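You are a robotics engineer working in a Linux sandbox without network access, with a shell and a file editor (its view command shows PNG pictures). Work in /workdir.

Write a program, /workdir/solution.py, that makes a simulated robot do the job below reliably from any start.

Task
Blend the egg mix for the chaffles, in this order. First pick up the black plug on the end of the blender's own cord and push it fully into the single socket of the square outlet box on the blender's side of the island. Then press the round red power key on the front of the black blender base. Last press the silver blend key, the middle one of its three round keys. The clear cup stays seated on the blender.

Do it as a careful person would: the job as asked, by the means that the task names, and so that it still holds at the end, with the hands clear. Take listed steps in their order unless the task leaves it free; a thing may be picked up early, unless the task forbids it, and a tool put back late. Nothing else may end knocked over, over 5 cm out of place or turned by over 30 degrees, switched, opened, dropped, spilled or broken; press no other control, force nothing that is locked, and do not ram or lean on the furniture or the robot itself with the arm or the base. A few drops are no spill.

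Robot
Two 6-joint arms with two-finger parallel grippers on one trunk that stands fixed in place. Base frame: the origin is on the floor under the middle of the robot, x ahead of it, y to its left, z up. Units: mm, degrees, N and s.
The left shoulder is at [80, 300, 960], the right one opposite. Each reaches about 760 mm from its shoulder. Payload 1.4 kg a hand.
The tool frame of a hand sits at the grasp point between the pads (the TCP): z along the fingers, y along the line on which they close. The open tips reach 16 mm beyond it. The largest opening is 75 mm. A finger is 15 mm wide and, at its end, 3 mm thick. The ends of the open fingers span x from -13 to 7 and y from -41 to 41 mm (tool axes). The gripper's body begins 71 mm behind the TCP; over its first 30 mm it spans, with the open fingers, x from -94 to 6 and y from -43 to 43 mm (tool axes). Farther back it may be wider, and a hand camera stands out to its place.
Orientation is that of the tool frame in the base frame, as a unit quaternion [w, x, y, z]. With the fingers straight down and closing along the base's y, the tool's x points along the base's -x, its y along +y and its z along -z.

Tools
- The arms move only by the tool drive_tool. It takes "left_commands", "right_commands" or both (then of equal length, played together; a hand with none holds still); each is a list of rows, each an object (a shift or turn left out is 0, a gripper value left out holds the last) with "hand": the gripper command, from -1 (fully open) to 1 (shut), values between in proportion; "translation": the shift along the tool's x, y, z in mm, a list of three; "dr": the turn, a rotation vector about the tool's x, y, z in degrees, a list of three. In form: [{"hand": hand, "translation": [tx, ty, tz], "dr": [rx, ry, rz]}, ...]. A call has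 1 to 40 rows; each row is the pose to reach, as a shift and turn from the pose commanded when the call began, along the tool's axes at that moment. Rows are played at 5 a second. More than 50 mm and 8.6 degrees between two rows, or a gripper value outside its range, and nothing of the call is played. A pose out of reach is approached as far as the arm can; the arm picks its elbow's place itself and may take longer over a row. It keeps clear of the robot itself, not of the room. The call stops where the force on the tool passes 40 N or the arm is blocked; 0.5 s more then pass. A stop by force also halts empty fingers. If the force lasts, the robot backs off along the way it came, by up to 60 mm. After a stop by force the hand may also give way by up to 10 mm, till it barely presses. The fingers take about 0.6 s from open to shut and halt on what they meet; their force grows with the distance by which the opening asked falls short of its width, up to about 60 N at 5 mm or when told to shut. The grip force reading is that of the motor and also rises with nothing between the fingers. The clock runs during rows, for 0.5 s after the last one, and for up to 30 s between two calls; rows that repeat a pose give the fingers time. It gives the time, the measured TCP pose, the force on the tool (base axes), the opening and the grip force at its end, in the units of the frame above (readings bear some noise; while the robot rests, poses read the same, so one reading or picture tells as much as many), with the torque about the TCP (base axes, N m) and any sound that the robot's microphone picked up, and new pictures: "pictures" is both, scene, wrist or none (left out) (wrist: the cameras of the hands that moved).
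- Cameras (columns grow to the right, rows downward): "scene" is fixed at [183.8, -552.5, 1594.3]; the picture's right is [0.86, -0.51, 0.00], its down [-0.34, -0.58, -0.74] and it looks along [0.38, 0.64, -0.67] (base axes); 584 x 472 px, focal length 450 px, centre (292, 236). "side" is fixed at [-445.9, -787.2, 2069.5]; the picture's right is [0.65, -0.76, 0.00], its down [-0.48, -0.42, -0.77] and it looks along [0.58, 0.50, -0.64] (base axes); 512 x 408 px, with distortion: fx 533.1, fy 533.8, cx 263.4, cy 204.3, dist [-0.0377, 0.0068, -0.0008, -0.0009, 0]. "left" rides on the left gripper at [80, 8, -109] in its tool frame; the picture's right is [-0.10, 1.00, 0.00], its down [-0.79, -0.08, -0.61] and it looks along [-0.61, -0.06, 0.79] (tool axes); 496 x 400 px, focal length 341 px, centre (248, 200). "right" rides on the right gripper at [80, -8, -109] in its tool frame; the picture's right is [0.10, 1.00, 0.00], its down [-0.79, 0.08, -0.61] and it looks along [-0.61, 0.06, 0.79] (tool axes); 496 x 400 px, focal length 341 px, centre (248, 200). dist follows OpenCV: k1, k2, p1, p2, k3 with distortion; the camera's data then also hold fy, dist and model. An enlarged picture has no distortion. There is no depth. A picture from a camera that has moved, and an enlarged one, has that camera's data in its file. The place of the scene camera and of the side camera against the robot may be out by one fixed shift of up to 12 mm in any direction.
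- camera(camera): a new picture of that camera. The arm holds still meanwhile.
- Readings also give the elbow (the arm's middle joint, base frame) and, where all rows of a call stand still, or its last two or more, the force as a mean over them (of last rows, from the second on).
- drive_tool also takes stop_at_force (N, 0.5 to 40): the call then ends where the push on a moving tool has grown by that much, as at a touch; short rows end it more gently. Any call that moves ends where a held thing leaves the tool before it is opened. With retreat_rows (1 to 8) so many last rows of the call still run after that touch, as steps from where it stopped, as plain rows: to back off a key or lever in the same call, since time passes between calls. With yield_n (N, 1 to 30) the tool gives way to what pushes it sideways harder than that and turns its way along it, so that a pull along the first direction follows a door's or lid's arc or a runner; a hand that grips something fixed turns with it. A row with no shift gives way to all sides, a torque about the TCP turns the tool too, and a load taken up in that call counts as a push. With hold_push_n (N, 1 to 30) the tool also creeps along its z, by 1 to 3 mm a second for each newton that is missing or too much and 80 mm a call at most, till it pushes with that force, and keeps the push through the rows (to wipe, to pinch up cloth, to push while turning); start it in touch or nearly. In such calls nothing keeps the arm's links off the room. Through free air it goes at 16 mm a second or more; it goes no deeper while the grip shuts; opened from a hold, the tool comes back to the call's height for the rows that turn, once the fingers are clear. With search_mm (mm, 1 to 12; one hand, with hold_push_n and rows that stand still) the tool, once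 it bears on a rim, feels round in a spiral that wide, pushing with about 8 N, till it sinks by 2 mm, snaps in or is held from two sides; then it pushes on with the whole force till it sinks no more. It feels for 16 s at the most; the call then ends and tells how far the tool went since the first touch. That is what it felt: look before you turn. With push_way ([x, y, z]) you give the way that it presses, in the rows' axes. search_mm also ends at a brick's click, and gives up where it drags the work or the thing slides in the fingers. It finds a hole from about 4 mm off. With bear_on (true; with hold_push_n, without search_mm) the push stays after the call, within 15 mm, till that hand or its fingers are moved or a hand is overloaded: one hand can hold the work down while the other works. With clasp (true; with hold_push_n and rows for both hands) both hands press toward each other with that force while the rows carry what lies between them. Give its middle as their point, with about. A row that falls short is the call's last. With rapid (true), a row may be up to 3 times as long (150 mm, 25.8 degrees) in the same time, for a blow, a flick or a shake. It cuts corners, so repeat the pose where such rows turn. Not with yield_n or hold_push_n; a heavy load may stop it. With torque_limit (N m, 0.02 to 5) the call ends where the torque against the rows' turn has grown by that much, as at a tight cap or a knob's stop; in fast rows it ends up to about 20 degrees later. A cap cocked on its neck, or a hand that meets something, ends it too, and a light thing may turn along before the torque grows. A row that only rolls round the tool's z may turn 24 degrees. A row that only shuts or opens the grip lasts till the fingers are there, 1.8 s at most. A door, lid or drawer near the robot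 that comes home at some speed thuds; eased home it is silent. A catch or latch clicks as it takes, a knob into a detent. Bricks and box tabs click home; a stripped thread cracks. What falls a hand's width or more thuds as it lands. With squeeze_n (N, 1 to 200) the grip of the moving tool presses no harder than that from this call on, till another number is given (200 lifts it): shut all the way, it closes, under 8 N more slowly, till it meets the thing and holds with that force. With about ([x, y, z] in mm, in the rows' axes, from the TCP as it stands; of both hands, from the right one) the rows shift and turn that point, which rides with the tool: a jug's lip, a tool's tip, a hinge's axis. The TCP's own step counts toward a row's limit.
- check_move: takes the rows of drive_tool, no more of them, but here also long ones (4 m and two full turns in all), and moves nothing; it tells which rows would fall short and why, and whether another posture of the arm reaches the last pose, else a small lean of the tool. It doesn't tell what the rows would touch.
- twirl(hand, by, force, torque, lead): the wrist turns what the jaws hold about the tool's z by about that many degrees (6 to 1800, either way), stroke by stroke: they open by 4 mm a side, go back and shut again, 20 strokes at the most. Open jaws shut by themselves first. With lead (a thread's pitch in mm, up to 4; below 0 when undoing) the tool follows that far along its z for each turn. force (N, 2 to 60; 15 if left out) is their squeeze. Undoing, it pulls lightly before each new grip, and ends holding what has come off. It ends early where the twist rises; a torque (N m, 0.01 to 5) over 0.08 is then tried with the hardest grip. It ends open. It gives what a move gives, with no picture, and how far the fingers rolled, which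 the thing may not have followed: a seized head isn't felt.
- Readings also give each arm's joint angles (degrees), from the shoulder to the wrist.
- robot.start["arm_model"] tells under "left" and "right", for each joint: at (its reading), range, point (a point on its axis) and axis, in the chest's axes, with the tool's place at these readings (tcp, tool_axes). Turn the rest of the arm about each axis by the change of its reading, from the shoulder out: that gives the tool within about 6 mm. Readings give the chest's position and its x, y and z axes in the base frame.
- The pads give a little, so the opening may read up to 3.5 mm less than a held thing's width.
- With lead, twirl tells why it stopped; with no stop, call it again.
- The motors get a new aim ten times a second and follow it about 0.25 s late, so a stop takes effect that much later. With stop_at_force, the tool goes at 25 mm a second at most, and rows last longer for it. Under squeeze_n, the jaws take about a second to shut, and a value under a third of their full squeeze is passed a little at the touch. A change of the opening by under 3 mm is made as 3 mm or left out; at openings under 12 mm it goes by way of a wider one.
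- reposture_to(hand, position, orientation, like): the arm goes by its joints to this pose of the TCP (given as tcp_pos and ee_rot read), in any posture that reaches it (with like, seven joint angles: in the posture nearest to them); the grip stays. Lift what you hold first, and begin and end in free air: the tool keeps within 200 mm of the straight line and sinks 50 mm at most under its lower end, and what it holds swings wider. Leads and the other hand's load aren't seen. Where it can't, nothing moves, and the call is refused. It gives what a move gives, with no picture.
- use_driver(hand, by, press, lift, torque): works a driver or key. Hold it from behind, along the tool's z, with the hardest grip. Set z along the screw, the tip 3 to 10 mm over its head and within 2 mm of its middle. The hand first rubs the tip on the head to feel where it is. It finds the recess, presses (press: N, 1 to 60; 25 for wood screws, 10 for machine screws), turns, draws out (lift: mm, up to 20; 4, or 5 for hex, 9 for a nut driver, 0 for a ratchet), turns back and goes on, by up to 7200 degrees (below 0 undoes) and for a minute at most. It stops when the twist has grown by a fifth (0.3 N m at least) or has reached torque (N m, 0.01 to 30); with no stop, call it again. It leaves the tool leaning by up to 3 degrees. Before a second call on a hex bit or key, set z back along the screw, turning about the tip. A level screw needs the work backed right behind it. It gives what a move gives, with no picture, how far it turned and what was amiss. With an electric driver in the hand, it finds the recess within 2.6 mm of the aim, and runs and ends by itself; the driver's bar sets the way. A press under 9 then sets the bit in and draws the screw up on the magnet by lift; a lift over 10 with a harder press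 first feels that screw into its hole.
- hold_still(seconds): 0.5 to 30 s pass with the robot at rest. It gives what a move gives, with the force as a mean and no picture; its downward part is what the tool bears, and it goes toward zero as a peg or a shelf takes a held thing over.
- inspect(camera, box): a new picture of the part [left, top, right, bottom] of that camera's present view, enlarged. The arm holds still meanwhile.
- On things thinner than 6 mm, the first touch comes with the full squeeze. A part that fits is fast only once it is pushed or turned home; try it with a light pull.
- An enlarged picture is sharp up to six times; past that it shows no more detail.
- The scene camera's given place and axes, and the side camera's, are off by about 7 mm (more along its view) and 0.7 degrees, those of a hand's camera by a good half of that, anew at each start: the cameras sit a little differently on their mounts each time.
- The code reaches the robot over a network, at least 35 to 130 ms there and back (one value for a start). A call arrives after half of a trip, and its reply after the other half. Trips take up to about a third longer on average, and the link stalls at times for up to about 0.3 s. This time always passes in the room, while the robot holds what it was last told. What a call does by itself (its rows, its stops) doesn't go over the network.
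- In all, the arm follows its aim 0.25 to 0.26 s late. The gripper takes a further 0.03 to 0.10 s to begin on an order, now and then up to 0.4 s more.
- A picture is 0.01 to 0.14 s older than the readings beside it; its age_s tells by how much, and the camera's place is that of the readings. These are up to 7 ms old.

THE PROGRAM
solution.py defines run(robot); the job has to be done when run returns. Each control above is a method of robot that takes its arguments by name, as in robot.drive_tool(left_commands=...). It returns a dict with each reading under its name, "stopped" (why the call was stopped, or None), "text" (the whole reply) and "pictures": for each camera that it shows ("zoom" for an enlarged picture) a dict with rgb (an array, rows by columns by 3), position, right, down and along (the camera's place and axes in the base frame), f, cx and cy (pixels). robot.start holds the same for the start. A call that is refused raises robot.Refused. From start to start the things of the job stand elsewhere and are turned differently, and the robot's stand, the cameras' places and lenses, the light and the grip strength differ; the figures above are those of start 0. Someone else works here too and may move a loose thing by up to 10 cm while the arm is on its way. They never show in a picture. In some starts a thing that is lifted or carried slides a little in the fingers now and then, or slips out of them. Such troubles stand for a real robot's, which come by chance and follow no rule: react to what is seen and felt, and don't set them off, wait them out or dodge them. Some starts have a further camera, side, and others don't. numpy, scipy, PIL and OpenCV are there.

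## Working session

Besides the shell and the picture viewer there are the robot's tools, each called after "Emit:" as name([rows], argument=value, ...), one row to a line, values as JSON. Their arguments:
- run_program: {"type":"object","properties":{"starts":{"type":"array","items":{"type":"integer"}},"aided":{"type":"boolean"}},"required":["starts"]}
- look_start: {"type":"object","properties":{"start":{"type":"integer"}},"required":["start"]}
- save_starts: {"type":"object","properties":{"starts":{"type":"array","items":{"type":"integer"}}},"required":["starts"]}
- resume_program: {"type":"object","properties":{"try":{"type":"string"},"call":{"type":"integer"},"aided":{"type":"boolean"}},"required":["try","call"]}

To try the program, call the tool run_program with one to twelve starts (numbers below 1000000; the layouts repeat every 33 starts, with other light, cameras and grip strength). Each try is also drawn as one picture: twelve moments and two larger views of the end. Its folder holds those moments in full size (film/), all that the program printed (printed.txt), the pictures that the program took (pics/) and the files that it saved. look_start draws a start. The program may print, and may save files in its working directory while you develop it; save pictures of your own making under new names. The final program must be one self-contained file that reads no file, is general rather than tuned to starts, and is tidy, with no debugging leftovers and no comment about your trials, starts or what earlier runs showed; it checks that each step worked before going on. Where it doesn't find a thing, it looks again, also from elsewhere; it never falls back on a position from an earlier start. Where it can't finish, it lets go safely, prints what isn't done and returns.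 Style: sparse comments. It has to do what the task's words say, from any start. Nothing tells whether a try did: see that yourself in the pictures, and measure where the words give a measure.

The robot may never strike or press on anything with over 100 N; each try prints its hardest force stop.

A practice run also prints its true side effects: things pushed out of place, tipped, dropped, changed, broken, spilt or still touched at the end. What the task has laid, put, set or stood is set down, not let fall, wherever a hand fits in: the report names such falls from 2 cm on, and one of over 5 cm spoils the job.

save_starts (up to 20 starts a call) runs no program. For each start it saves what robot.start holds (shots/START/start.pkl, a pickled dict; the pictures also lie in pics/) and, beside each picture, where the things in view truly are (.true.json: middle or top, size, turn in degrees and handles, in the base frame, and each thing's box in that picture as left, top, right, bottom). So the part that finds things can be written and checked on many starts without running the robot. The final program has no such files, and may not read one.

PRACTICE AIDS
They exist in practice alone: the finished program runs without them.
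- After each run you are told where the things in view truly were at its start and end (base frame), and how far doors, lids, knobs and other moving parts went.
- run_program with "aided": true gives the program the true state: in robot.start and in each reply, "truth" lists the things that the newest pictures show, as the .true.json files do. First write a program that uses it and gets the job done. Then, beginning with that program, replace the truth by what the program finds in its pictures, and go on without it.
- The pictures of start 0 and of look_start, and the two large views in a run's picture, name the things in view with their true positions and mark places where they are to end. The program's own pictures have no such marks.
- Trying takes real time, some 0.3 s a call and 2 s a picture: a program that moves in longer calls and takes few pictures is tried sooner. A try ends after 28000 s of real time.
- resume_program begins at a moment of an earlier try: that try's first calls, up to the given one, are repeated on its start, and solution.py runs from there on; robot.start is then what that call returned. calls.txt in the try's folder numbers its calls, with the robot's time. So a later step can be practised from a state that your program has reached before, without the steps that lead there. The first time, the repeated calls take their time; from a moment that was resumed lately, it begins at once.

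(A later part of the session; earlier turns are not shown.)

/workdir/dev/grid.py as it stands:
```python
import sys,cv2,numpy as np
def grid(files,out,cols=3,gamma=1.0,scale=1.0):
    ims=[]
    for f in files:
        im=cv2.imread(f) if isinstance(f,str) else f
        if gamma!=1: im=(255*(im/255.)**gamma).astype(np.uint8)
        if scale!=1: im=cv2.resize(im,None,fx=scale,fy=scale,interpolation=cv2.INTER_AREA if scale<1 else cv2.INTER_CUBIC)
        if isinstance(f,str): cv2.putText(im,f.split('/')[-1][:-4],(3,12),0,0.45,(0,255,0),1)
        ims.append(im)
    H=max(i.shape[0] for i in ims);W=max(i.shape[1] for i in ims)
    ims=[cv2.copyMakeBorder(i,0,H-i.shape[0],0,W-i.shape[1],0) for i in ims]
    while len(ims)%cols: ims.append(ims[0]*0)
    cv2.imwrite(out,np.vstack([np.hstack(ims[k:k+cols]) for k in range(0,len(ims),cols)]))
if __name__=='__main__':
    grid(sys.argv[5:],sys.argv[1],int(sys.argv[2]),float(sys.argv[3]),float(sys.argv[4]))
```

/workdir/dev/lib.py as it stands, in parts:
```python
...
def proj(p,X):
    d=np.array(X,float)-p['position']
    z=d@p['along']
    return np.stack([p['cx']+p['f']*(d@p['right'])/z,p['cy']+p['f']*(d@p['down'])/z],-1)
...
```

Emit:
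run_program(starts=[0,2,3,5,9,13,15,17,18,26,27,28], aided=true)

```text
start 0: the program ran to its end; ended at 11 s after 17 calls; force stops 0; side effects: none; picture: runs/008_start0/film.png
truly, at the start (base frame, mm): blender plug middle [582.0, 13.0, 947.0], turned -12.0 degrees; socket middle [589.0, 243.0, 948.0], turned 135.0 degrees; power key middle [620.0, -157.0, 1016.0], slid to -0.0 (shut 0.0, open 2.0); blend key middle [647.0, -181.0, 1016.0], slid to -0.0 (shut 0.0, open 2.0); blender cord middle [589.0, 67.0, 933.0]; pulse key middle [674.0, -204.0, 1016.0], slid to -0.0 (shut 0.0, open 2.0); measuring jug middle [712.0, 316.0, 986.0], turned 135.0 degrees; blender base middle [704.0, -109.0, 1020.0], turned 139.0 degrees; blender lid middle [721.0, -96.0, 1107.0], turned 139.0 degrees
truly, at the end (base frame, mm): blender plug middle [582.0, 13.0, 947.0], turned -12.0 degrees; socket middle [589.0, 243.0, 948.0], turned 135.0 degrees; power key middle [620.0, -157.0, 1016.0], slid to -0.0 (shut 0.0, open 2.0); blend key middle [647.0, -181.0, 1016.0], slid to -0.0 (shut 0.0, open 2.0); measuring jug middle [712.0, 316.0, 986.0], turned 135.0 degrees; blender cord middle [589.0, 67.0, 933.0]; pulse key middle [674.0, -204.0, 1016.0], slid to -0.0 (shut 0.0, open 2.0); blender lid middle [721.0, -96.0, 1107.0], turned 139.0 degrees; blender base middle [704.0, -109.0, 1020.0], turned 139.0 degrees; blender cup middle [721.0, -96.0, 1195.0], turned 139.0 degrees
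truly, parts that move: power key slides from 0 (shut) to 2 (open) mm: -0 at the start, -0 to -0 on the way, -0 at the end; blend key slides from 0 (shut) to 2 (open) mm: -0 at the start, -0 to -0 on the way, -0 at the end; pulse key slides from 0 (shut) to 2 (open) mm: -0 at the start, -0 to -0 on the way, -0 at the end
left err [ 0.1  1.4 -3. ] [-0.   0.5  0.2] F [-1.4, -1.0, -2.4] q [-0.8, -5.0, 0.0, 86.4, 74.1, 89.7, -0.5] w 75.0 None
right err [ 1.9 -0.5 -4.4] [-0.2  0.3 -0.2] F [0.6, 0.3, 0.1] q [-0.3, -4.9, 0.0, 86.7, 73.5, 90.1, -0.2] w 75.0 None
right err [-4.7 -1.1  4.7] [ 0.1 -0.3 -0.5] F [-2.0, -0.8, -1.0] q [27.0, 4.1, 0.0, 78.0, 62.9, 85.8, -6.2] w 75.0 None
left err [-8.  -4.5  5.4] [ 0.1 -1.3 -1.1] F [-8.6, -0.2, -7.3] q [-2.4, 24.6, 0.0, 44.6, 87.6, 89.9, -0.5] w 75.0 None
left err [ 2.2  1.8 -3.2] [-0.4  0.4  0.7] F [-5.0, 1.5, -5.3] q [23.5, 25.9, 0.0, 50.0, 76.3, 89.6, 0.5] w 75.0 None
left err [0.8 2.6 0.5] [ 0.5 -0.3  0.4] F [-10.4, -1.8, -6.8] q [1.7, 35.9, 0.0, 35.3, 81.1, 63.2, -41.3] w 75.0 None

start 2: the program ran to its end; ended at 11 s after 17 calls; force stops 0; side effects: none; picture: runs/008_start2/film.png
truly, at the start (base frame, mm): blender plug middle [597.0, 56.0, 947.0], turned -122.0 degrees; socket middle [589.0, 313.0, 948.0], turned 135.0 degrees; power key middle [620.0, -86.0, 1016.0], slid to -0.0 (shut 0.0, open 2.0); blend key middle [647.0, -110.0, 1016.0], slid to -0.0 (shut 0.0, open 2.0); blender cord middle [659.0, 114.0, 937.0]; measuring jug middle [712.0, 387.0, 986.0], turned 135.0 degrees; pulse key middle [674.0, -134.0, 1016.0], slid to -0.0 (shut 0.0, open 2.0); blender base middle [704.0, -38.0, 1020.0], turned 139.0 degrees
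truly, at the end (base frame, mm): blender plug middle [597.0, 56.0, 947.0], turned -122.0 degrees; socket middle [589.0, 313.0, 948.0], turned 135.0 degrees; power key middle [620.0, -86.0, 1016.0], slid to -0.0 (shut 0.0, open 2.0); blend key middle [647.0, -110.0, 1016.0], slid to -0.0 (shut 0.0, open 2.0); blender cord middle [659.0, 114.0, 937.0]; measuring jug middle [712.0, 387.0, 986.0], turned 135.0 degrees; pulse key middle [674.0, -134.0, 1016.0], slid to -0.0 (shut 0.0, open 2.0); blender lid middle [721.0, -25.0, 1107.0], turned 139.0 degrees; blender base middle [704.0, -38.0, 1020.0], turned 139.0 degrees; blender cup middle [721.0, -25.0, 1195.0], turned 139.0 degrees
truly, parts that move: power key slides from 0 (shut) to 2 (open) mm: -0 at the start, -0 to -0 on the way, -0 at the end; blend key slides from 0 (shut) to 2 (open) mm: -0 at the start, -0 to -0 on the way, -0 at the end; pulse key slides from 0 (shut) to 2 (open) mm: -0 at the start, -0 to -0 on the way, -0 at the end
left err [-1.2  1.  -2.7] [-0.1  0.4 -0. ] F [-1.1, 0.1, -2.7] q [-0.5, -5.3, 0.0, 86.6, 74.0, 89.7, -0.4] w 75.1 None
right err [-0.1 -0.2 -3.9] [-0.   0.4  0.1] F [-1.0, 0.1, -2.8] q [0.0, -5.2, 0.0, 86.8, 73.7, 90.0, -0.1] w 75.1 None
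right err [-1.6 -2.4  3.2] [-0.4 -0.2 -0.8] F [-2.9, -1.6, -3.3] q [26.8, 4.6, 0.0, 77.7, 62.8, 86.2, -6.2] w 75.1 None
left err [ 4.4 -2.2  2.7] [ 0.1 -3.3 -0.7] F [-8.2, -0.6, -9.2] q [-2.7, 24.8, 0.0, 45.6, 84.3, 89.8, -0.4] w 75.1 None
left err [-11.4   3.8   0.7] [-0.1  2.7  0.8] F [-3.2, 1.9, -3.4] q [23.8, 25.5, 0.0, 49.0, 79.9, 89.3, 1.0] w 75.1 None
left err [ 2.4 -2.4 -3.4] [ 0.1 -0.3  0. ] F [-8.0, -1.4, -6.1] q [2.2, 35.5, 0.0, 37.3, 79.3, 63.0, -41.0] w 75.1 None

start 3: the program ran to its end; ended at 11 s after 17 calls; force stops 0; side effects: none; picture: runs/008_start3/film.png
truly, at the start (base frame, mm): blender plug middle [586.0, 47.0, 947.0], turned 116.0 degrees; socket middle [624.0, 349.0, 948.0], turned 135.0 degrees; power key middle [655.0, -51.0, 1016.0], slid to -0.0 (shut 0.0, open 2.0); blend key middle [682.0, -75.0, 1016.0], slid to -0.0 (shut 0.0, open 2.0); blender cord middle [662.0, 115.0, 938.0]; measuring jug middle [747.0, 422.0, 986.0], turned 135.0 degrees; pulse key middle [710.0, -98.0, 1016.0], slid to -0.0 (shut 0.0, open 2.0)
truly, at the end (base frame, mm): blender plug middle [586.0, 47.0, 947.0], turned 116.0 degrees; socket middle [624.0, 349.0, 948.0], turned 135.0 degrees; power key middle [655.0, -51.0, 1016.0], slid to -0.0 (shut 0.0, open 2.0); blend key middle [682.0, -75.0, 1016.0], slid to -0.0 (shut 0.0, open 2.0); blender cord middle [662.0, 115.0, 938.0]; measuring jug middle [747.0, 422.0, 986.0], turned 135.0 degrees; pulse key middle [710.0, -98.0, 1016.0], slid to -0.0 (shut 0.0, open 2.0); blender lid middle [756.0, 10.0, 1107.0], turned 139.0 degrees; blender base middle [740.0, -3.0, 1020.0], turned 139.0 degrees; blender cup middle [756.0, 10.0, 1195.0], turned 139.0 degrees
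truly, parts that move: power key slides from 0 (shut) to 2 (open) mm: -0 at the start, -0 to -0 on the way, -0 at the end; blend key slides from 0 (shut) to 2 (open) mm: -0 at the start, -0 to -0 on the way, -0 at the end; pulse key slides from 0 (shut) to 2 (open) mm: -0 at the start, -0 to -0 on the way, -0 at the end
left err [-2.8  1.2 -2.8] [-0.1  0.5 -0.1] F [-0.9, -1.2, -3.2] q [-0.4, -5.5, 0.0, 86.9, 74.2, 89.7, -0.5] w 75.0 None
right err [-1.8 -0.7 -7.2] [0.1 0.5 0.1] F [2.8, 1.5, 1.9] q [-0.8, -5.7, 0.0, 88.1, 73.1, 89.5, -0.8] w 75.0 None
right err [-1.6 -0.7  6. ] [-0.1 -0.2 -0.7] F [-3.3, -2.2, -2.4] q [27.0, 5.0, 0.0, 76.6, 63.5, 86.0, -6.1] w 75.0 None
left err [13.7 -1.2  4.8] [ 0.2 -4.8 -0.4] F [-9.4, -1.6, -10.4] q [-2.7, 25.9, 0.0, 43.7, 83.5, 89.9, -0.2] w 75.0 None
left err [-15.8   2.4   3.7] [-0.3  3.9  0.8] F [-2.1, 2.6, -2.2] q [23.9, 26.7, 0.0, 46.1, 82.7, 88.7, 1.4] w 75.0 None
left err [-3.2 -1.1 -6.4] [ 0.3  0.4 -0. ] F [-0.5, 0.4, -0.5] q [2.1, 33.4, 0.0, 41.3, 78.0, 63.0, -41.2] w 75.0 None

start 5: the program ran to its end; ended at 11 s after 17 calls; force stops 0; side effects: none; picture: runs/008_start5/film.png
truly, at the start (base frame, mm): blender plug middle [516.0, 18.0, 947.0], turned -158.0 degrees; socket middle [589.0, 313.0, 948.0], turned 135.0 degrees; power key middle [620.0, -86.0, 1016.0], slid to -0.0 (shut 0.0, open 2.0); blend key middle [647.0, -110.0, 1016.0], slid to -0.0 (shut 0.0, open 2.0); blender cord middle [597.0, 104.0, 933.0]; measuring jug middle [712.0, 387.0, 986.0], turned 135.0 degrees; pulse key middle [674.0, -134.0, 1016.0], slid to -0.0 (shut 0.0, open 2.0); blender base middle [704.0, -38.0, 1020.0], turned 139.0 degrees
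truly, at the end (base frame, mm): blender plug middle [516.0, 18.0, 947.0], turned -158.0 degrees; socket middle [589.0, 313.0, 948.0], turned 135.0 degrees; power key middle [620.0, -86.0, 1016.0], slid to -0.0 (shut 0.0, open 2.0); blend key middle [647.0, -110.0, 1016.0], slid to -0.0 (shut 0.0, open 2.0); blender cord middle [597.0, 104.0, 933.0]; measuring jug middle [712.0, 387.0, 986.0], turned 135.0 degrees; pulse key middle [674.0, -134.0, 1016.0], slid to -0.0 (shut 0.0, open 2.0); blender lid middle [721.0, -25.0, 1107.0], turned 139.0 degrees; blender cup middle [721.0, -25.0, 1195.0], turned 139.0 degrees; blender base middle [704.0, -38.0, 1020.0], turned 139.0 degrees
truly, parts that move: power key slides from 0 (shut) to 2 (open) mm: -0 at the start, -0 to -0 on the way, -0 at the end; blend key slides from 0 (shut) to 2 (open) mm: -0 at the start, -0 to -0 on the way, -0 at the end; pulse key slides from 0 (shut) to 2 (open) mm: -0 at the start, -0 to -0 on the way, -0 at the end
left err [ 0.1  0.  -2.7] [-0.   0.4 -0.4] F [-1.6, -0.2, -3.2] q [0.4, -5.0, 0.0, 86.4, 74.0, 90.1, 0.1] w 74.9 None
right err [ 0.   0.5 -5.1] [-0.3  0.5 -0.2] F [1.2, 0.7, -1.5] q [-0.4, -5.2, 0.0, 87.1, 73.6, 90.2, -0.3] w 74.9 None
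right err [-6.2 -4.   7.8] [ 0.1 -0.2 -0.3] F [-3.9, -2.0, -4.1] q [26.6, 3.7, 0.0, 77.6, 63.6, 85.3, -6.7] w 74.9 None
left err [-4.4 -2.2  1.8] [ 0.2 -1.  -0.2] F [-9.9, -0.8, -7.6] q [-2.6, 25.5, 0.0, 44.0, 87.5, 90.2, 0.2] w 74.9 None
left err [-2.2 -2.8 -2.2] [-0.1  0.3  0.4] F [-6.0, 2.9, -3.7] q [24.4, 25.4, 0.0, 50.6, 76.3, 90.1, 0.8] w 74.9 None
left err [1.3 6.1 3.7] [ 0.4 -0.3  0.1] F [-6.5, -0.2, -4.4] q [1.2, 37.2, 0.0, 32.3, 83.0, 62.9, -42.1] w 74.9 None

start 9: the program ran to its end; ended at 11 s after 17 calls; force stops 0; side effects: none; picture: runs/008_start9/film.png
truly, at the start (base frame, mm): blender plug middle [655.0, 96.0, 948.0], turned -114.0 degrees; socket middle [589.0, 313.0, 948.0], turned 135.0 degrees; power key middle [620.0, -86.0, 1016.0], slid to -0.0 (shut 0.0, open 2.0); blend key middle [647.0, -110.0, 1016.0], slid to -0.0 (shut 0.0, open 2.0); measuring jug middle [712.0, 387.0, 986.0], turned 135.0 degrees; blender cord middle [691.0, 126.0, 937.0]; pulse key middle [674.0, -134.0, 1016.0], slid to -0.0 (shut 0.0, open 2.0); blender base middle [704.0, -38.0, 1020.0], turned 139.0 degrees
truly, at the end (base frame, mm): blender plug middle [655.0, 96.0, 948.0], turned -114.0 degrees; socket middle [589.0, 313.0, 948.0], turned 135.0 degrees; power key middle [620.0, -86.0, 1016.0], slid to -0.0 (shut 0.0, open 2.0); blend key middle [647.0, -110.0, 1016.0], slid to -0.0 (shut 0.0, open 2.0); blender cord middle [691.0, 126.0, 937.0]; measuring jug middle [712.0, 387.0, 986.0], turned 135.0 degrees; pulse key middle [674.0, -134.0, 1016.0], slid to -0.0 (shut 0.0, open 2.0); blender lid middle [721.0, -25.0, 1107.0], turned 139.0 degrees; blender base middle [704.0, -38.0, 1020.0], turned 139.0 degrees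; blender cup middle [721.0, -25.0, 1195.0], turned 139.0 degrees
truly, parts that move: power key slides from 0 (shut) to 2 (open) mm: -0 at the start, -0 to -0 on the way, -0 at the end; blend key slides from 0 (shut) to 2 (open) mm: -0 at the start, -0 to -0 on the way, -0 at the end; pulse key slides from 0 (shut) to 2 (open) mm: -0 at the start, -0 to -0 on the way, -0 at the end
left err [ 5.  -0.7 -0.7] [ 0.   0.5 -0.1] F [2.6, 1.2, 1.1] q [0.0, -3.6, 0.0, 84.6, 74.5, 90.0, -0.1] w 75.0 None
right err [ 0.7 -1.3 -3.7] [0.2 0.  0.3] F [-1.5, 0.1, -3.2] q [0.2, -5.2, 0.0, 86.9, 73.5, 89.8, 0.0] w 75.0 None
right err [-3.1 -0.9  3.9] [-0.5  0.4 -1. ] F [-3.3, -2.0, -4.2] q [27.1, 5.2, 0.0, 76.6, 64.0, 86.3, -5.8] w 75.0 None
left err [-2.8  0.1  1.2] [ 0.  -1.2  0. ] F [-2.8, -0.7, -1.9] q [-3.0, 25.6, 0.0, 44.1, 87.2, 90.0, -0.1] w 75.0 None
left err [-4.4 -0.   1.1] [-0.4  0.8  0.3] F [-4.2, 2.2, -2.6] q [24.0, 25.3, 0.0, 49.8, 77.5, 89.6, 0.5] w 75.0 None
left err [ 1.5 -0.4  6.1] [ 0.5 -0.6 -0.1] F [-3.3, 0.1, -1.5] q [2.0, 37.4, 0.0, 31.5, 83.1, 63.1, -41.5] w 75.0 None

start 13: the program ran to its end; ended at 12 s after 17 calls; force stops 0; side effects: none; picture: runs/008_start13/film.png
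truly, at the start (base frame, mm): blender plug middle [669.0, 80.0, 947.0], turned -31.0 degrees; socket middle [660.0, 313.0, 948.0], turned 135.0 degrees; power key middle [691.0, -86.0, 1016.0], slid to -0.0 (shut 0.0, open 2.0); blend key middle [718.0, -110.0, 1016.0], slid to -0.0 (shut 0.0, open 2.0); blender cord middle [685.0, 137.0, 936.0]; pulse key middle [745.0, -134.0, 1016.0], slid to -0.0 (shut 0.0, open 2.0); measuring jug middle [783.0, 387.0, 986.0], turned 135.0 degrees
truly, at the end (base frame, mm): blender plug middle [669.0, 80.0, 947.0], turned -31.0 degrees; socket middle [660.0, 313.0, 948.0], turned 135.0 degrees; power key middle [691.0, -86.0, 1016.0], slid to -0.0 (shut 0.0, open 2.0); blend key middle [718.0, -110.0, 1016.0], slid to -0.0 (shut 0.0, open 2.0); blender cord middle [685.0, 137.0, 936.0]; measuring jug middle [783.0, 387.0, 986.0], turned 135.0 degrees; pulse key middle [745.0, -134.0, 1016.0], slid to -0.0 (shut 0.0, open 2.0); blender lid middle [792.0, -25.0, 1107.0], turned 139.0 degrees; blender base middle [775.0, -38.0, 1020.0], turned 139.0 degrees; blender cup middle [792.0, -25.0, 1195.0], turned 139.0 degrees
truly, parts that move: power key slides from 0 (shut) to 2 (open) mm: -0 at the start, -0 to -0 on the way, -0 at the end; blend key slides from 0 (shut) to 2 (open) mm: -0 at the start, -0 to -0 on the way, -0 at the end; pulse key slides from 0 (shut) to 2 (open) mm: -0 at the start, -0 to -0 on the way, -0 at the end
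left err [ 2.3  0.  -2.5] [ 0.3  0.7 -0.2] F [-1.2, -0.6, -3.3] q [0.2, -4.3, 0.0, 85.6, 74.4, 90.3, -0.1] w 75.0 None
right err [ 1.5 -0.1 -4.7] [0.1 0.5 0. ] F [-0.4, 0.2, -2.5] q [0.2, -4.8, 0.0, 86.6, 73.7, 90.0, 0.2] w 75.0 None
right err [-5.7  0.3  2.4] [-0.3 -0.2 -0.3] F [-2.4, -1.7, -5.2] q [27.5, 4.1, 0.0, 78.5, 62.6, 86.1, -6.1] w 75.0 None
left err [-4.2 -2.3  3.6] [-0.  -1.2 -0.3] F [-5.3, -0.1, -3.3] q [-2.7, 25.6, 0.0, 43.4, 87.8, 89.9, 0.0] w 75.0 None
left err [1.1 2.6 1.6] [-0.5  0.7  0.8] F [-9.2, 5.4, -7.2] q [23.3, 26.4, 0.0, 48.0, 77.9, 89.4, 0.4] w 75.0 None
left err [2.  1.4 1.2] [ 0.5 -0.8  0.4] F [-8.1, -2.1, -3.2] q [1.9, 35.3, 0.0, 36.3, 80.0, 63.4, -41.2] w 75.0 None

start 15: the program ran to its end; ended at 11 s after 17 calls; force stops 0; side effects: none; picture: runs/008_start15/film.png
truly, at the start (base frame, mm): blender plug middle [600.0, 139.0, 929.0], turned 33.0 degrees; socket middle [624.0, 349.0, 948.0], turned 135.0 degrees; power key middle [655.0, -51.0, 1016.0], slid to -0.0 (shut 0.0, open 2.0); blend key middle [682.0, -75.0, 1016.0], slid to -0.0 (shut 0.0, open 2.0); blender cord middle [669.0, 151.0, 928.0]; measuring jug middle [747.0, 422.0, 986.0], turned 135.0 degrees; pulse key middle [710.0, -98.0, 1016.0], slid to -0.0 (shut 0.0, open 2.0)
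truly, at the end (base frame, mm): blender plug middle [600.0, 139.0, 929.0], turned 33.0 degrees; socket middle [624.0, 349.0, 948.0], turned 135.0 degrees; power key middle [655.0, -51.0, 1016.0], slid to -0.0 (shut 0.0, open 2.0); blend key middle [682.0, -75.0, 1016.0], slid to -0.0 (shut 0.0, open 2.0); blender cord middle [669.0, 151.0, 928.0]; measuring jug middle [747.0, 422.0, 986.0], turned 135.0 degrees; blender lid middle [756.0, 10.0, 1107.0], turned 139.0 degrees; blender base middle [740.0, -3.0, 1020.0], turned 139.0 degrees; pulse key middle [710.0, -98.0, 1016.0], slid to -0.0 (shut 0.0, open 2.0); blender cup middle [756.0, 10.0, 1195.0], turned 139.0 degrees
truly, parts that move: power key slides from 0 (shut) to 2 (open) mm: -0 at the start, -0 to -0 on the way, -0 at the end; blend key slides from 0 (shut) to 2 (open) mm: -0 at the start, -0 to -0 on the way, -0 at the end; pulse key slides from 0 (shut) to 2 (open) mm: -0 at the start, -0 to -0 on the way, -0 at the end
left err [ 0.2  0.1 -3.5] [-0.3  0.5 -0.1] F [0.8, 0.0, -0.5] q [-0.1, -4.9, 0.0, 86.4, 74.1, 89.6, 0.0] w 75.0 None
right err [ 1.3  1.  -4.6] [-0.1  0.3  0.1] F [-1.0, -0.9, -1.1] q [0.2, -5.1, 0.0, 87.0, 73.4, 90.2, 0.0] w 75.0 None
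right err [-4.4 -2.4  3.5] [-0.2 -0.  -0.7] F [-1.0, 0.3, -0.5] q [26.9, 4.2, 0.0, 78.0, 63.0, 85.9, -6.3] w 75.0 None
left err [ 1.4 -1.5  2.9] [ 0.1 -2.6 -0.4] F [1.5, 0.0, -0.3] q [-2.8, 25.1, 0.0, 44.9, 85.5, 89.9, -0.2] w 75.0 None
left err [-8.6  4.   2.5] [-0.2  1.9  0.8] F [-4.5, 1.9, -1.4] q [23.6, 25.4, 0.0, 48.9, 79.2, 89.3, 0.7] w 75.0 None
left err [ 3.1 -0.6  0.9] [ 0.6 -0.4 -0.1] F [-11.6, -0.7, -6.9] q [2.1, 37.2, 0.0, 33.0, 82.0, 63.3, -41.5] w 75.0 None

start 17: the program ran to its end; ended at 11 s after 17 calls; force stops 0; side effects: none; picture: runs/008_start17/film.png
truly, at the start (base frame, mm): blender plug middle [640.0, 163.0, 928.0], turned 53.0 degrees; socket middle [624.0, 349.0, 948.0], turned 135.0 degrees; power key middle [655.0, -51.0, 1016.0], slid to -0.0 (shut 0.0, open 2.0); blend key middle [682.0, -75.0, 1016.0], slid to -0.0 (shut 0.0, open 2.0); blender cord middle [688.0, 162.0, 931.0]; measuring jug middle [747.0, 422.0, 986.0], turned 135.0 degrees; pulse key middle [710.0, -98.0, 1016.0], slid to -0.0 (shut 0.0, open 2.0)
truly, at the end (base frame, mm): blender plug middle [640.0, 163.0, 928.0], turned 53.0 degrees; socket middle [624.0, 349.0, 948.0], turned 135.0 degrees; power key middle [655.0, -51.0, 1016.0], slid to -0.0 (shut 0.0, open 2.0); blend key middle [682.0, -75.0, 1016.0], slid to -0.0 (shut 0.0, open 2.0); blender cord middle [688.0, 162.0, 931.0]; measuring jug middle [747.0, 422.0, 986.0], turned 135.0 degrees; blender lid middle [756.0, 10.0, 1107.0], turned 139.0 degrees; pulse key middle [710.0, -98.0, 1016.0], slid to -0.0 (shut 0.0, open 2.0); blender base middle [740.0, -3.0, 1020.0], turned 139.0 degrees; blender cup middle [756.0, 10.0, 1195.0], turned 139.0 degrees
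truly, parts that move: power key slides from 0 (shut) to 2 (open) mm: -0 at the start, -0 to -0 on the way, -0 at the end; blend key slides from 0 (shut) to 2 (open) mm: -0 at the start, -0 to -0 on the way, -0 at the end; pulse key slides from 0 (shut) to 2 (open) mm: -0 at the start, -0 to -0 on the way, -0 at the end
left err [ 0.5 -1.1 -1.7] [-0.3  0.5 -0.2] F [-0.9, -0.3, -3.2] q [0.3, -4.8, 0.0, 85.9, 74.3, 89.9, 0.2] w 75.1 None
right err [ 1.3 -0.7 -3.7] [0.2 0.2 0.2] F [2.2, 0.0, 0.2] q [0.2, -5.1, 0.0, 86.8, 73.5, 89.8, 0.1] w 75.1 None
right err [-4.3 -3.1  2.9] [-0.5  0.1 -0.6] F [-2.6, -0.8, -3.6] q [26.9, 4.4, 0.0, 77.8, 63.4, 86.1, -6.4] w 75.1 None
left err [-8.1 -2.7  2.9] [ 0.1 -1.  -0.2] F [-8.2, -0.5, -7.0] q [-2.7, 24.3, 0.0, 45.5, 87.1, 90.0, 0.1] w 75.1 None
left err [ 0.2  4.6 -1.1] [0.1 0.4 0.1] F [-8.2, 3.8, -7.7] q [23.4, 25.4, 0.0, 50.4, 76.6, 89.7, -0.4] w 75.1 None
left err [-0.  -0.3  0.2] [ 0.2 -0.6  0.4] F [-10.6, -0.7, -8.3] q [2.0, 34.3, 0.0, 38.4, 78.9, 63.3, -40.8] w 75.1 None

start 18: the program ran to its end; ended at 10 s after 17 calls; force stops 0; side effects: none; picture: runs/008_start18/film.png
truly, at the start (base frame, mm): blender plug middle [540.0, -25.0, 929.0], turned 129.0 degrees; socket middle [624.0, 278.0, 948.0], turned 135.0 degrees; power key middle [655.0, -122.0, 1016.0], slid to -0.0 (shut 0.0, open 2.0); blend key middle [682.0, -145.0, 1016.0], slid to -0.0 (shut 0.0, open 2.0); blender cord middle [583.0, 52.0, 879.0]; pulse key middle [710.0, -169.0, 1016.0], slid to -0.0 (shut 0.0, open 2.0); measuring jug middle [747.0, 351.0, 986.0], turned 135.0 degrees; blender base middle [740.0, -74.0, 1020.0], turned 139.0 degrees
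truly, at the end (base frame, mm): blender plug middle [540.0, -25.0, 929.0], turned 129.0 degrees; socket middle [624.0, 278.0, 948.0], turned 135.0 degrees; power key middle [655.0, -122.0, 1016.0], slid to -0.0 (shut 0.0, open 2.0); blend key middle [682.0, -145.0, 1016.0], slid to -0.0 (shut 0.0, open 2.0); measuring jug middle [747.0, 351.0, 986.0], turned 135.0 degrees; blender cord middle [583.0, 52.0, 879.0]; pulse key middle [710.0, -169.0, 1016.0], slid to -0.0 (shut 0.0, open 2.0); blender lid middle [756.0, -60.0, 1107.0], turned 139.0 degrees; blender base middle [740.0, -74.0, 1020.0], turned 139.0 degrees; blender cup middle [756.0, -60.0, 1195.0], turned 139.0 degrees
truly, parts that move: power key slides from 0 (shut) to 2 (open) mm: -0 at the start, -0 to -0 on the way, -0 at the end; blend key slides from 0 (shut) to 2 (open) mm: -0 at the start, -0 to -0 on the way, -0 at the end; pulse key slides from 0 (shut) to 2 (open) mm: -0 at the start, -0 to -0 on the way, -0 at the end
left err [-0.4 -0.2 -4.4] [-0.1  0.4 -0.5] F [-0.9, 0.2, -2.0] q [0.0, -5.3, 0.0, 87.1, 73.6, 89.8, -0.4] w 75.0 None
right err [-1.  -1.3 -4.2] [0.2 0.5 0. ] F [-1.5, 0.5, -3.4] q [0.2, -5.3, 0.0, 86.9, 73.9, 89.9, 0.2] w 75.0 None
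right err [-2.  -1.4  4.7] [-0.4 -0.2 -0.7] F [-4.1, -1.8, -3.7] q [27.0, 4.9, 0.0, 76.9, 63.5, 86.2, -6.3] w 75.0 None
left err [-6.8 -0.5  4.1] [ 0.1 -1.3 -0.2] F [-1.2, -0.5, 0.0] q [-3.0, 24.7, 0.0, 44.7, 87.3, 89.9, -0.2] w 75.0 None
left err [-2.1  0.1  0.9] [-0.3  0.9  0.2] F [-5.1, 1.7, -3.6] q [23.9, 26.3, 0.0, 48.3, 78.2, 89.6, 0.5] w 75.0 None
left err [ 2.2 -0.1  2. ] [ 0.4 -0.7  0.3] F [-8.4, -0.2, -5.9] q [2.1, 35.7, 0.0, 35.6, 80.3, 63.4, -40.9] w 75.0 None

start 26: the program ran to its end; ended at 12 s after 17 calls; force stops 0; side effects: none; picture: runs/008_start26/film.png
truly, at the start (base frame, mm): blender plug middle [581.0, -32.0, 947.0], turned -154.0 degrees; socket middle [624.0, 278.0, 948.0], turned 135.0 degrees; power key middle [655.0, -122.0, 1016.0], slid to -0.0 (shut 0.0, open 2.0); blend key middle [682.0, -145.0, 1016.0], slid to -0.0 (shut 0.0, open 2.0); blender cord middle [647.0, 61.0, 936.0]; pulse key middle [710.0, -169.0, 1016.0], slid to -0.0 (shut 0.0, open 2.0); measuring jug middle [747.0, 351.0, 986.0], turned 135.0 degrees; blender base middle [740.0, -74.0, 1020.0], turned 139.0 degrees
truly, at the end (base frame, mm): blender plug middle [581.0, -32.0, 947.0], turned -154.0 degrees; socket middle [624.0, 278.0, 948.0], turned 135.0 degrees; power key middle [655.0, -122.0, 1016.0], slid to -0.0 (shut 0.0, open 2.0); blend key middle [682.0, -145.0, 1016.0], slid to -0.0 (shut 0.0, open 2.0); blender cord middle [647.0, 61.0, 936.0]; measuring jug middle [747.0, 351.0, 986.0], turned 135.0 degrees; pulse key middle [710.0, -169.0, 1016.0], slid to -0.0 (shut 0.0, open 2.0); blender lid middle [756.0, -60.0, 1107.0], turned 139.0 degrees; blender base middle [740.0, -74.0, 1020.0], turned 139.0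 degrees; blender cup middle [756.0, -60.0, 1195.0], turned 139.0 degrees
truly, parts that move: power key slides from 0 (shut) to 2 (open) mm: -0 at the start, -0 to -0 on the way, -0 at the end; blend key slides from 0 (shut) to 2 (open) mm: -0 at the start, -0 to -0 on the way, -0 at the end; pulse key slides from 0 (shut) to 2 (open) mm: -0 at the start, -0 to -0 on the way, -0 at the end
left err [ 2.3  0.8 -4.8] [ 0.   0.2 -0.2] F [0.2, -1.0, -2.1] q [-0.1, -4.9, 0.0, 86.8, 73.4, 89.9, -0.3] w 75.1 None
right err [-1.4  0.4 -2.1] [-0.   0.5  0.2] F [-1.9, 0.0, -2.5] q [0.8, -5.2, 0.0, 86.3, 74.4, 90.3, 0.5] w 75.1 None
right err [-0.6 -4.7  1.9] [-0.4 -0.3 -0.9] F [-1.8, -2.2, -3.2] q [26.4, 4.5, 0.0, 78.2, 62.5, 85.9, -6.7] w 75.1 None
left err [-10.5  -2.7   4. ] [ 0.1 -0.7 -0.3] F [-7.7, -1.5, -7.4] q [-2.7, 24.3, 0.0, 45.2, 87.7, 90.0, 0.0] w 75.1 None
left err [-3.   1.3 -1.5] [-0.3  0.4  0.2] F [-3.5, 2.1, -2.0] q [23.9, 24.7, 0.0, 51.5, 76.0, 89.7, 0.4] w 75.1 None
left err [ 3.1 -0.2  3.6] [ 0.7 -0.6  0.5] F [-6.2, -0.9, -4.4] q [2.1, 37.0, 0.0, 32.8, 81.9, 63.6, -40.9] w 75.1 None

start 27: the program ran to its end; ended at 11 s after 17 calls; force stops 0; side effects: none; picture: runs/008_start27/film.png
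truly, at the start (base frame, mm): blender plug middle [481.0, 32.0, 947.0], turned 96.0 degrees; socket middle [554.0, 349.0, 948.0], turned 135.0 degrees; power key middle [585.0, -51.0, 1016.0], slid to -0.0 (shut 0.0, open 2.0); blend key middle [612.0, -75.0, 1016.0], slid to -0.0 (shut 0.0, open 2.0); blender cord middle [552.0, 109.0, 938.0]; pulse key middle [639.0, -98.0, 1016.0], slid to -0.0 (shut 0.0, open 2.0); measuring jug middle [677.0, 422.0, 986.0], turned 135.0 degrees; blender base middle [669.0, -3.0, 1020.0], turned 139.0 degrees
truly, at the end (base frame, mm): blender plug middle [481.0, 32.0, 947.0], turned 96.0 degrees; socket middle [554.0, 349.0, 948.0], turned 135.0 degrees; power key middle [585.0, -51.0, 1016.0], slid to -0.0 (shut 0.0, open 2.0); blend key middle [612.0, -75.0, 1016.0], slid to -0.0 (shut 0.0, open 2.0); blender cord middle [552.0, 109.0, 938.0]; measuring jug middle [677.0, 422.0, 986.0], turned 135.0 degrees; pulse key middle [639.0, -98.0, 1016.0], slid to -0.0 (shut 0.0, open 2.0); blender lid middle [686.0, 10.0, 1107.0], turned 139.0 degrees; blender base middle [669.0, -3.0, 1020.0], turned 139.0 degrees; blender cup middle [686.0, 10.0, 1195.0], turned 139.0 degrees
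truly, parts that move: power key slides from 0 (shut) to 2 (open) mm: -0 at the start, -0 to -0 on the way, -0 at the end; blend key slides from 0 (shut) to 2 (open) mm: -0 at the start, -0 to -0 on the way, -0 at the end; pulse key slides from 0 (shut) to 2 (open) mm: -0 at the start, -0 to -0 on the way, -0 at the end
left err [ 1.6  2.6 -3.6] [0.1 0.5 0. ] F [-0.3, -1.0, -1.3] q [-0.4, -17.8, 0.0, 96.5, 76.8, 89.9, -0.4] w 75.0 None
right err [ 1.2 -1.2 -3.3] [-0.1  0.2  0.1] F [-1.8, 0.5, -3.1] q [-0.2, -5.0, 0.0, 86.6, 73.6, 90.0, -0.3] w 75.0 None
right err [-2.8 -2.1  2.5] [-0.1  0.2 -0.9] F [-1.9, -0.2, -0.7] q [26.7, 4.6, 0.0, 77.7, 63.1, 85.7, -6.2] w 75.0 None
left err [-9.4 -3.1  3.8] [-0.1 -0.8 -0.7] F [-2.6, -0.4, -1.6] q [-2.7, 24.5, 0.0, 45.0, 87.7, 89.8, -0.2] w 75.0 None
left err [-0.9  0.1  2.4] [-0.4  0.1  0.7] F [3.6, 0.0, 2.3] q [24.0, 25.7, 0.0, 49.0, 77.2, 90.0, 0.7] w 75.0 None
left err [ 1.6  0.4 -1. ] [ 0.5 -0.5  0.2] F [2.6, 0.1, 2.2] q [2.0, 35.4, 0.0, 36.8, 79.8, 63.2, -41.3] w 75.0 None

start 28: the program ran to its end; ended at 11 s after 17 calls; force stops 0; side effects: none; picture: runs/008_start28/film.png
truly, at the start (base frame, mm): blender plug middle [569.0, 7.0, 930.0], turned -109.0 degrees; socket middle [660.0, 313.0, 948.0], turned 135.0 degrees; power key middle [691.0, -86.0, 1016.0], slid to -0.0 (shut 0.0, open 2.0); blend key middle [718.0, -110.0, 1016.0], slid to -0.0 (shut 0.0, open 2.0); blender cord middle [631.0, 98.0, 890.0]; pulse key middle [745.0, -134.0, 1016.0], slid to -0.0 (shut 0.0, open 2.0); measuring jug middle [783.0, 387.0, 986.0], turned 135.0 degrees
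truly, at the end (base frame, mm): blender plug middle [569.0, 7.0, 930.0], turned -109.0 degrees; socket middle [660.0, 313.0, 948.0], turned 135.0 degrees; power key middle [691.0, -86.0, 1016.0], slid to -0.0 (shut 0.0, open 2.0); blend key middle [718.0, -110.0, 1016.0], slid to -0.0 (shut 0.0, open 2.0); blender cord middle [631.0, 98.0, 890.0]; measuring jug middle [783.0, 387.0, 986.0], turned 135.0 degrees; pulse key middle [745.0, -134.0, 1016.0], slid to -0.0 (shut 0.0, open 2.0); blender lid middle [792.0, -25.0, 1107.0], turned 139.0 degrees; blender cup middle [792.0, -25.0, 1195.0], turned 139.0 degrees; blender base middle [775.0, -38.0, 1020.0], turned 139.0 degrees
truly, parts that move: power key slides from 0 (shut) to 2 (open) mm: -0 at the start, -0 to -0 on the way, -0 at the end; blend key slides from 0 (shut) to 2 (open) mm: -0 at the start, -0 to -0 on the way, -0 at the end; pulse key slides from 0 (shut) to 2 (open) mm: -0 at the start, -0 to -0 on the way, -0 at the end
left err [ 0.1  0.6 -5.2] [0.2 0.5 0. ] F [-1.5, -1.7, -3.2] q [-0.4, -5.1, 0.0, 87.0, 73.6, 90.0, -0.4] w 75.0 None
right err [ 0.3 -0.8 -2.5] [-0.1  0.6  0.1] F [0.9, 0.2, -0.3] q [-0.3, -4.8, 0.0, 86.0, 74.3, 89.9, -0.3] w 75.0 None
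right err [-1.4 -1.4  4.3] [ 0.  -0.6 -0.5] F [-2.8, -2.2, -3.6] q [26.8, 4.4, 0.0, 77.9, 62.5, 85.8, -6.4] w 75.0 None
left err [-9.4 -1.9  7. ] [ 0.  -1.2 -0.4] F [-5.6, -1.1, -4.6] q [-2.8, 24.6, 0.0, 43.9, 88.2, 89.8, -0.3] w 75.0 None
left err [ 1.   2.1 -2.7] [-0.4  0.7  0.3] F [-2.2, 1.6, -1.3] q [23.5, 25.7, 0.0, 50.2, 76.5, 89.4, 0.1] w 75.0 None
left err [ 1.  -0.5  8.6] [ 0.4 -1.4  0.3] F [3.0, 0.4, 3.9] q [2.1, 35.9, 0.0, 33.6, 81.4, 63.4, -41.0] w 75.0 None
```

```bash
cd /workdir; ls runs/008_start0/pics/*.png | xargs -n1 basename | tr '\n' ' '; python3 - <<'E'
import sys; sys.path.insert(0,'dev')
from grid import *
import glob
fs=[]
for s in (0,13,15,27,28):
    g=sorted(glob.glob(f'runs/008_start{s}/pics/*.png'))
    fs+=[f for f in g if '000_' not in f and 'zoom' not in f]
grid(fs,'view/a.png',4,0.8,0.8)
E
```

```text
000_left.png 000_right.png 000_scene.png 000_side.png 005_right.png 006_zoom.png 007_zoom.png 009_left.png 010_zoom.png 012_left.png 013_zoom.png 014_zoom.png 017_left.png 018_zoom.png 019_zoom.png 
```

View /workdir/view/a.png

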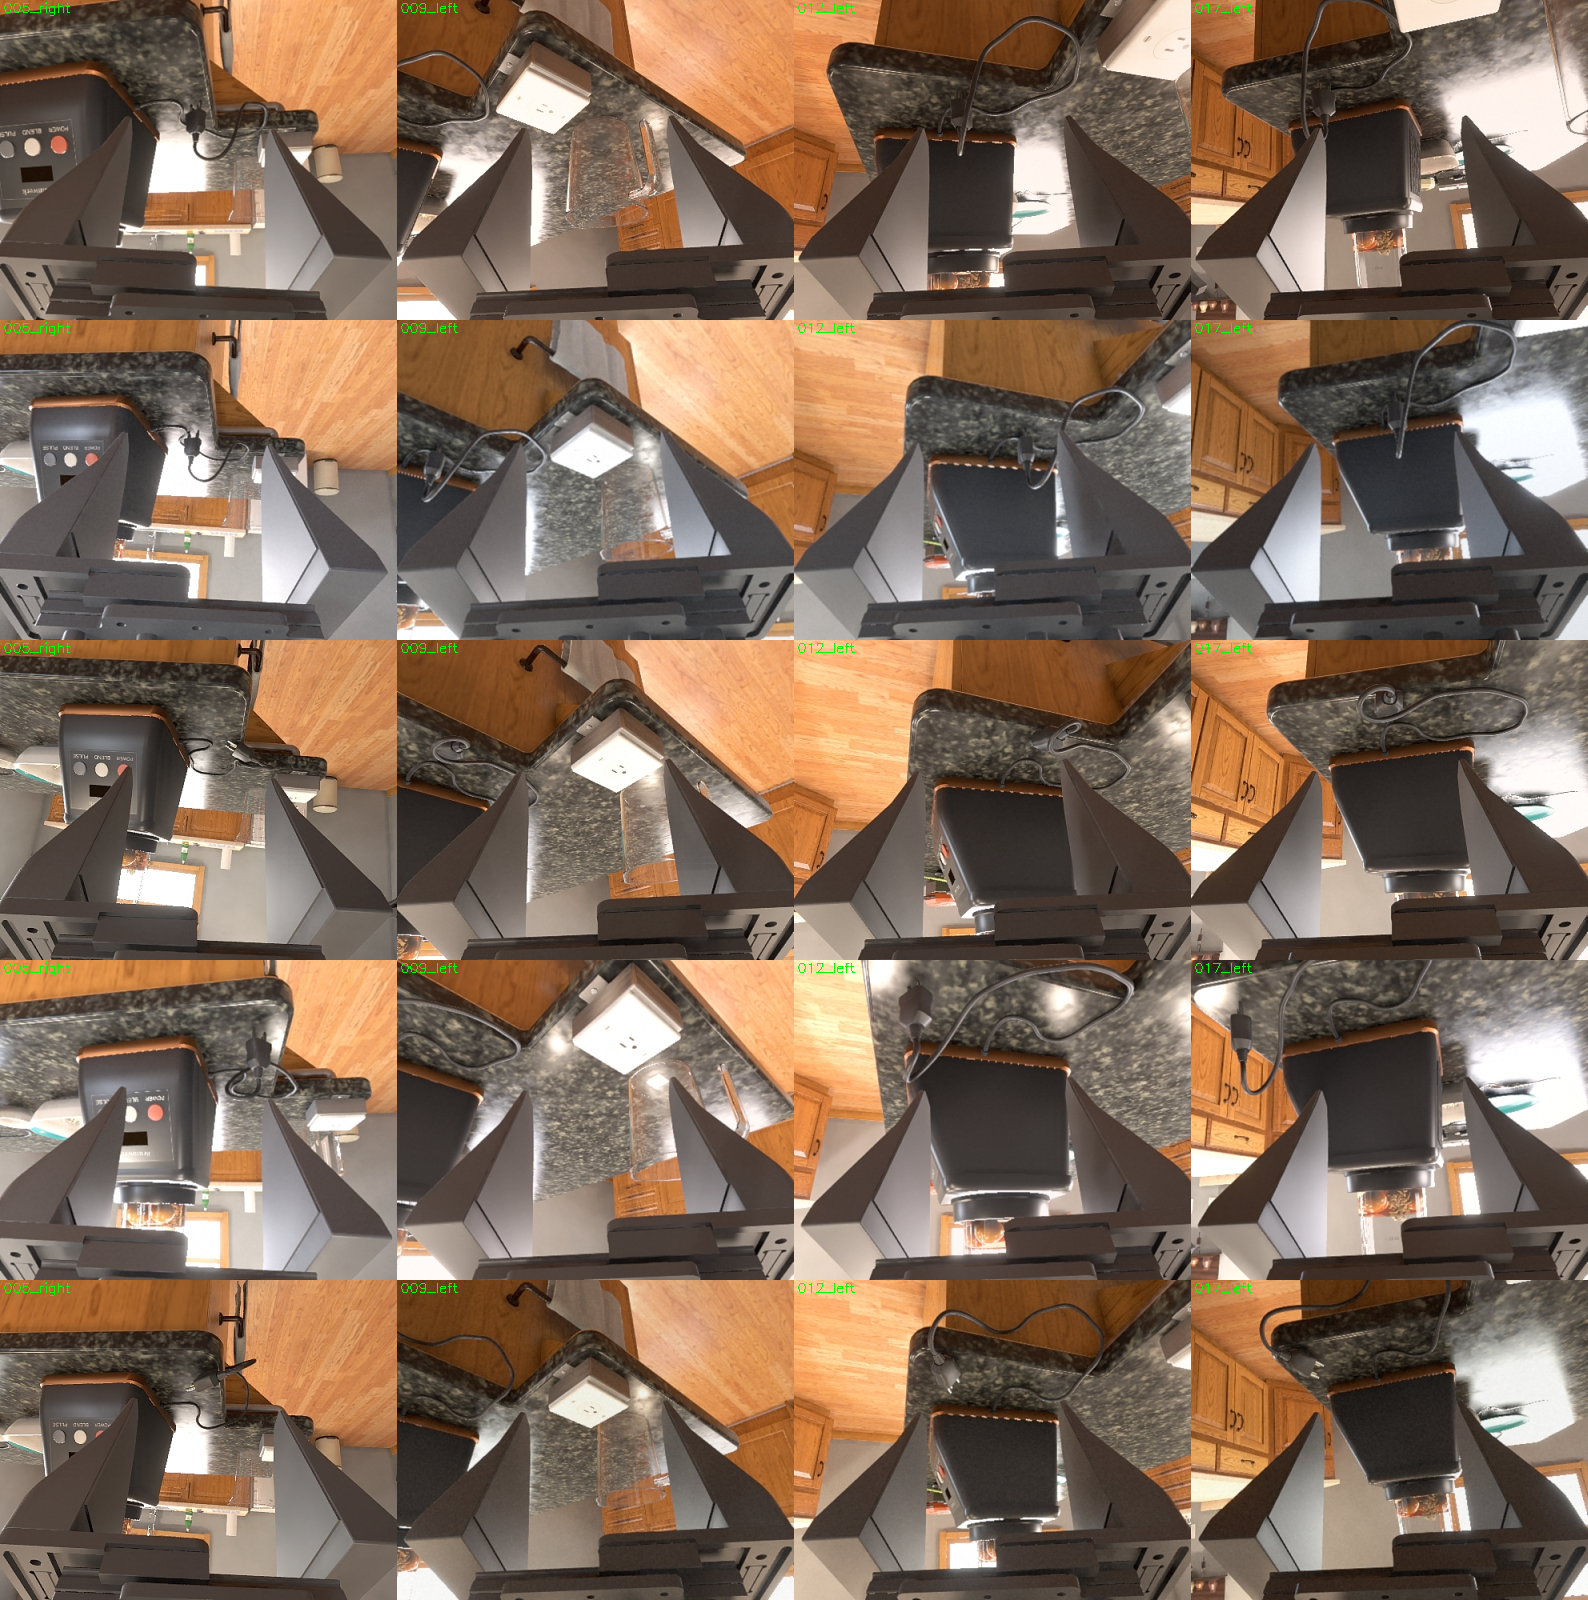

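```bash
cd /workdir; cat > dev/data.py <<'E'
import sys; sys.path.insert(0,'/workdir/dev')
from lib import *
import glob
def load(d):
    st,log=pickle.load(open(d+'/log.pkl','rb'))
    T={t['name']:t for t in st['truth']}
    views=[]
    for n,a,r in log:
        if n=='camera': views.append(dict(cam=a['camera'],full=r['pictures'][a['camera']],tiles=[]))
        if n=='inspect': views[-1]['tiles'].append(r['pictures']['zoom'])
    return st,T,views
def stitch(v):
    a,b=v['tiles']; p=dict(a); p['rgb']=np.hstack([a['rgb'],b['rgb']]); return p
E
python3 - <<'E'
import sys; sys.path.insert(0,'dev')
from data import *
from grid import grid
ims=[];eds=[]
for s,k in [(0,2),(0,3),(13,2),(15,2),(15,3),(17,2),(28,2),(9,2),(26,2),(3,3)]:
    st,T,V=load(f'runs/008_start{s}'); p=stitch(V[k])
    if s==0: print([(t['f'],t['cx'],t['cy']) for t in V[k]['tiles']])
    u=proj(p,T['blender plug']['centre']).astype(int)
    im=cv2.getRectSubPix(p['rgb'],(200,200),(float(u[0]),float(u[1])))
    f=np.sqrt(im.astype(np.float32)/255+.02)
    g=lambda s:(lambda b:(cv2.Sobel(b,-1,1,0,ksize=3)/8,cv2.Sobel(b,-1,0,1,ksize=3)/8))(cv2.GaussianBlur(f,(0,0),s))
    a,b=g(.6);c,d=g(2.)
    e=np.sqrt(((a-c)**2+(b-d)**2).mean(2))
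    ims.append((255*(im[:,:,::-1]/255.)**.7).astype(np.uint8)); eds.append(cv2.cvtColor(np.clip(e*12000,0,255).astype(np.uint8),cv2.COLOR_GRAY2BGR))
grid(ims[:5]+eds[:5]+ims[5:]+eds[5:],'view/a.png',5,1,1.6)
E
```

```text
[(681.5, 496.0, 400.0), (681.5, 0.0, 400.0)]
[(681.5, 496.0, 400.0), (681.5, 0.0, 400.0)]
```

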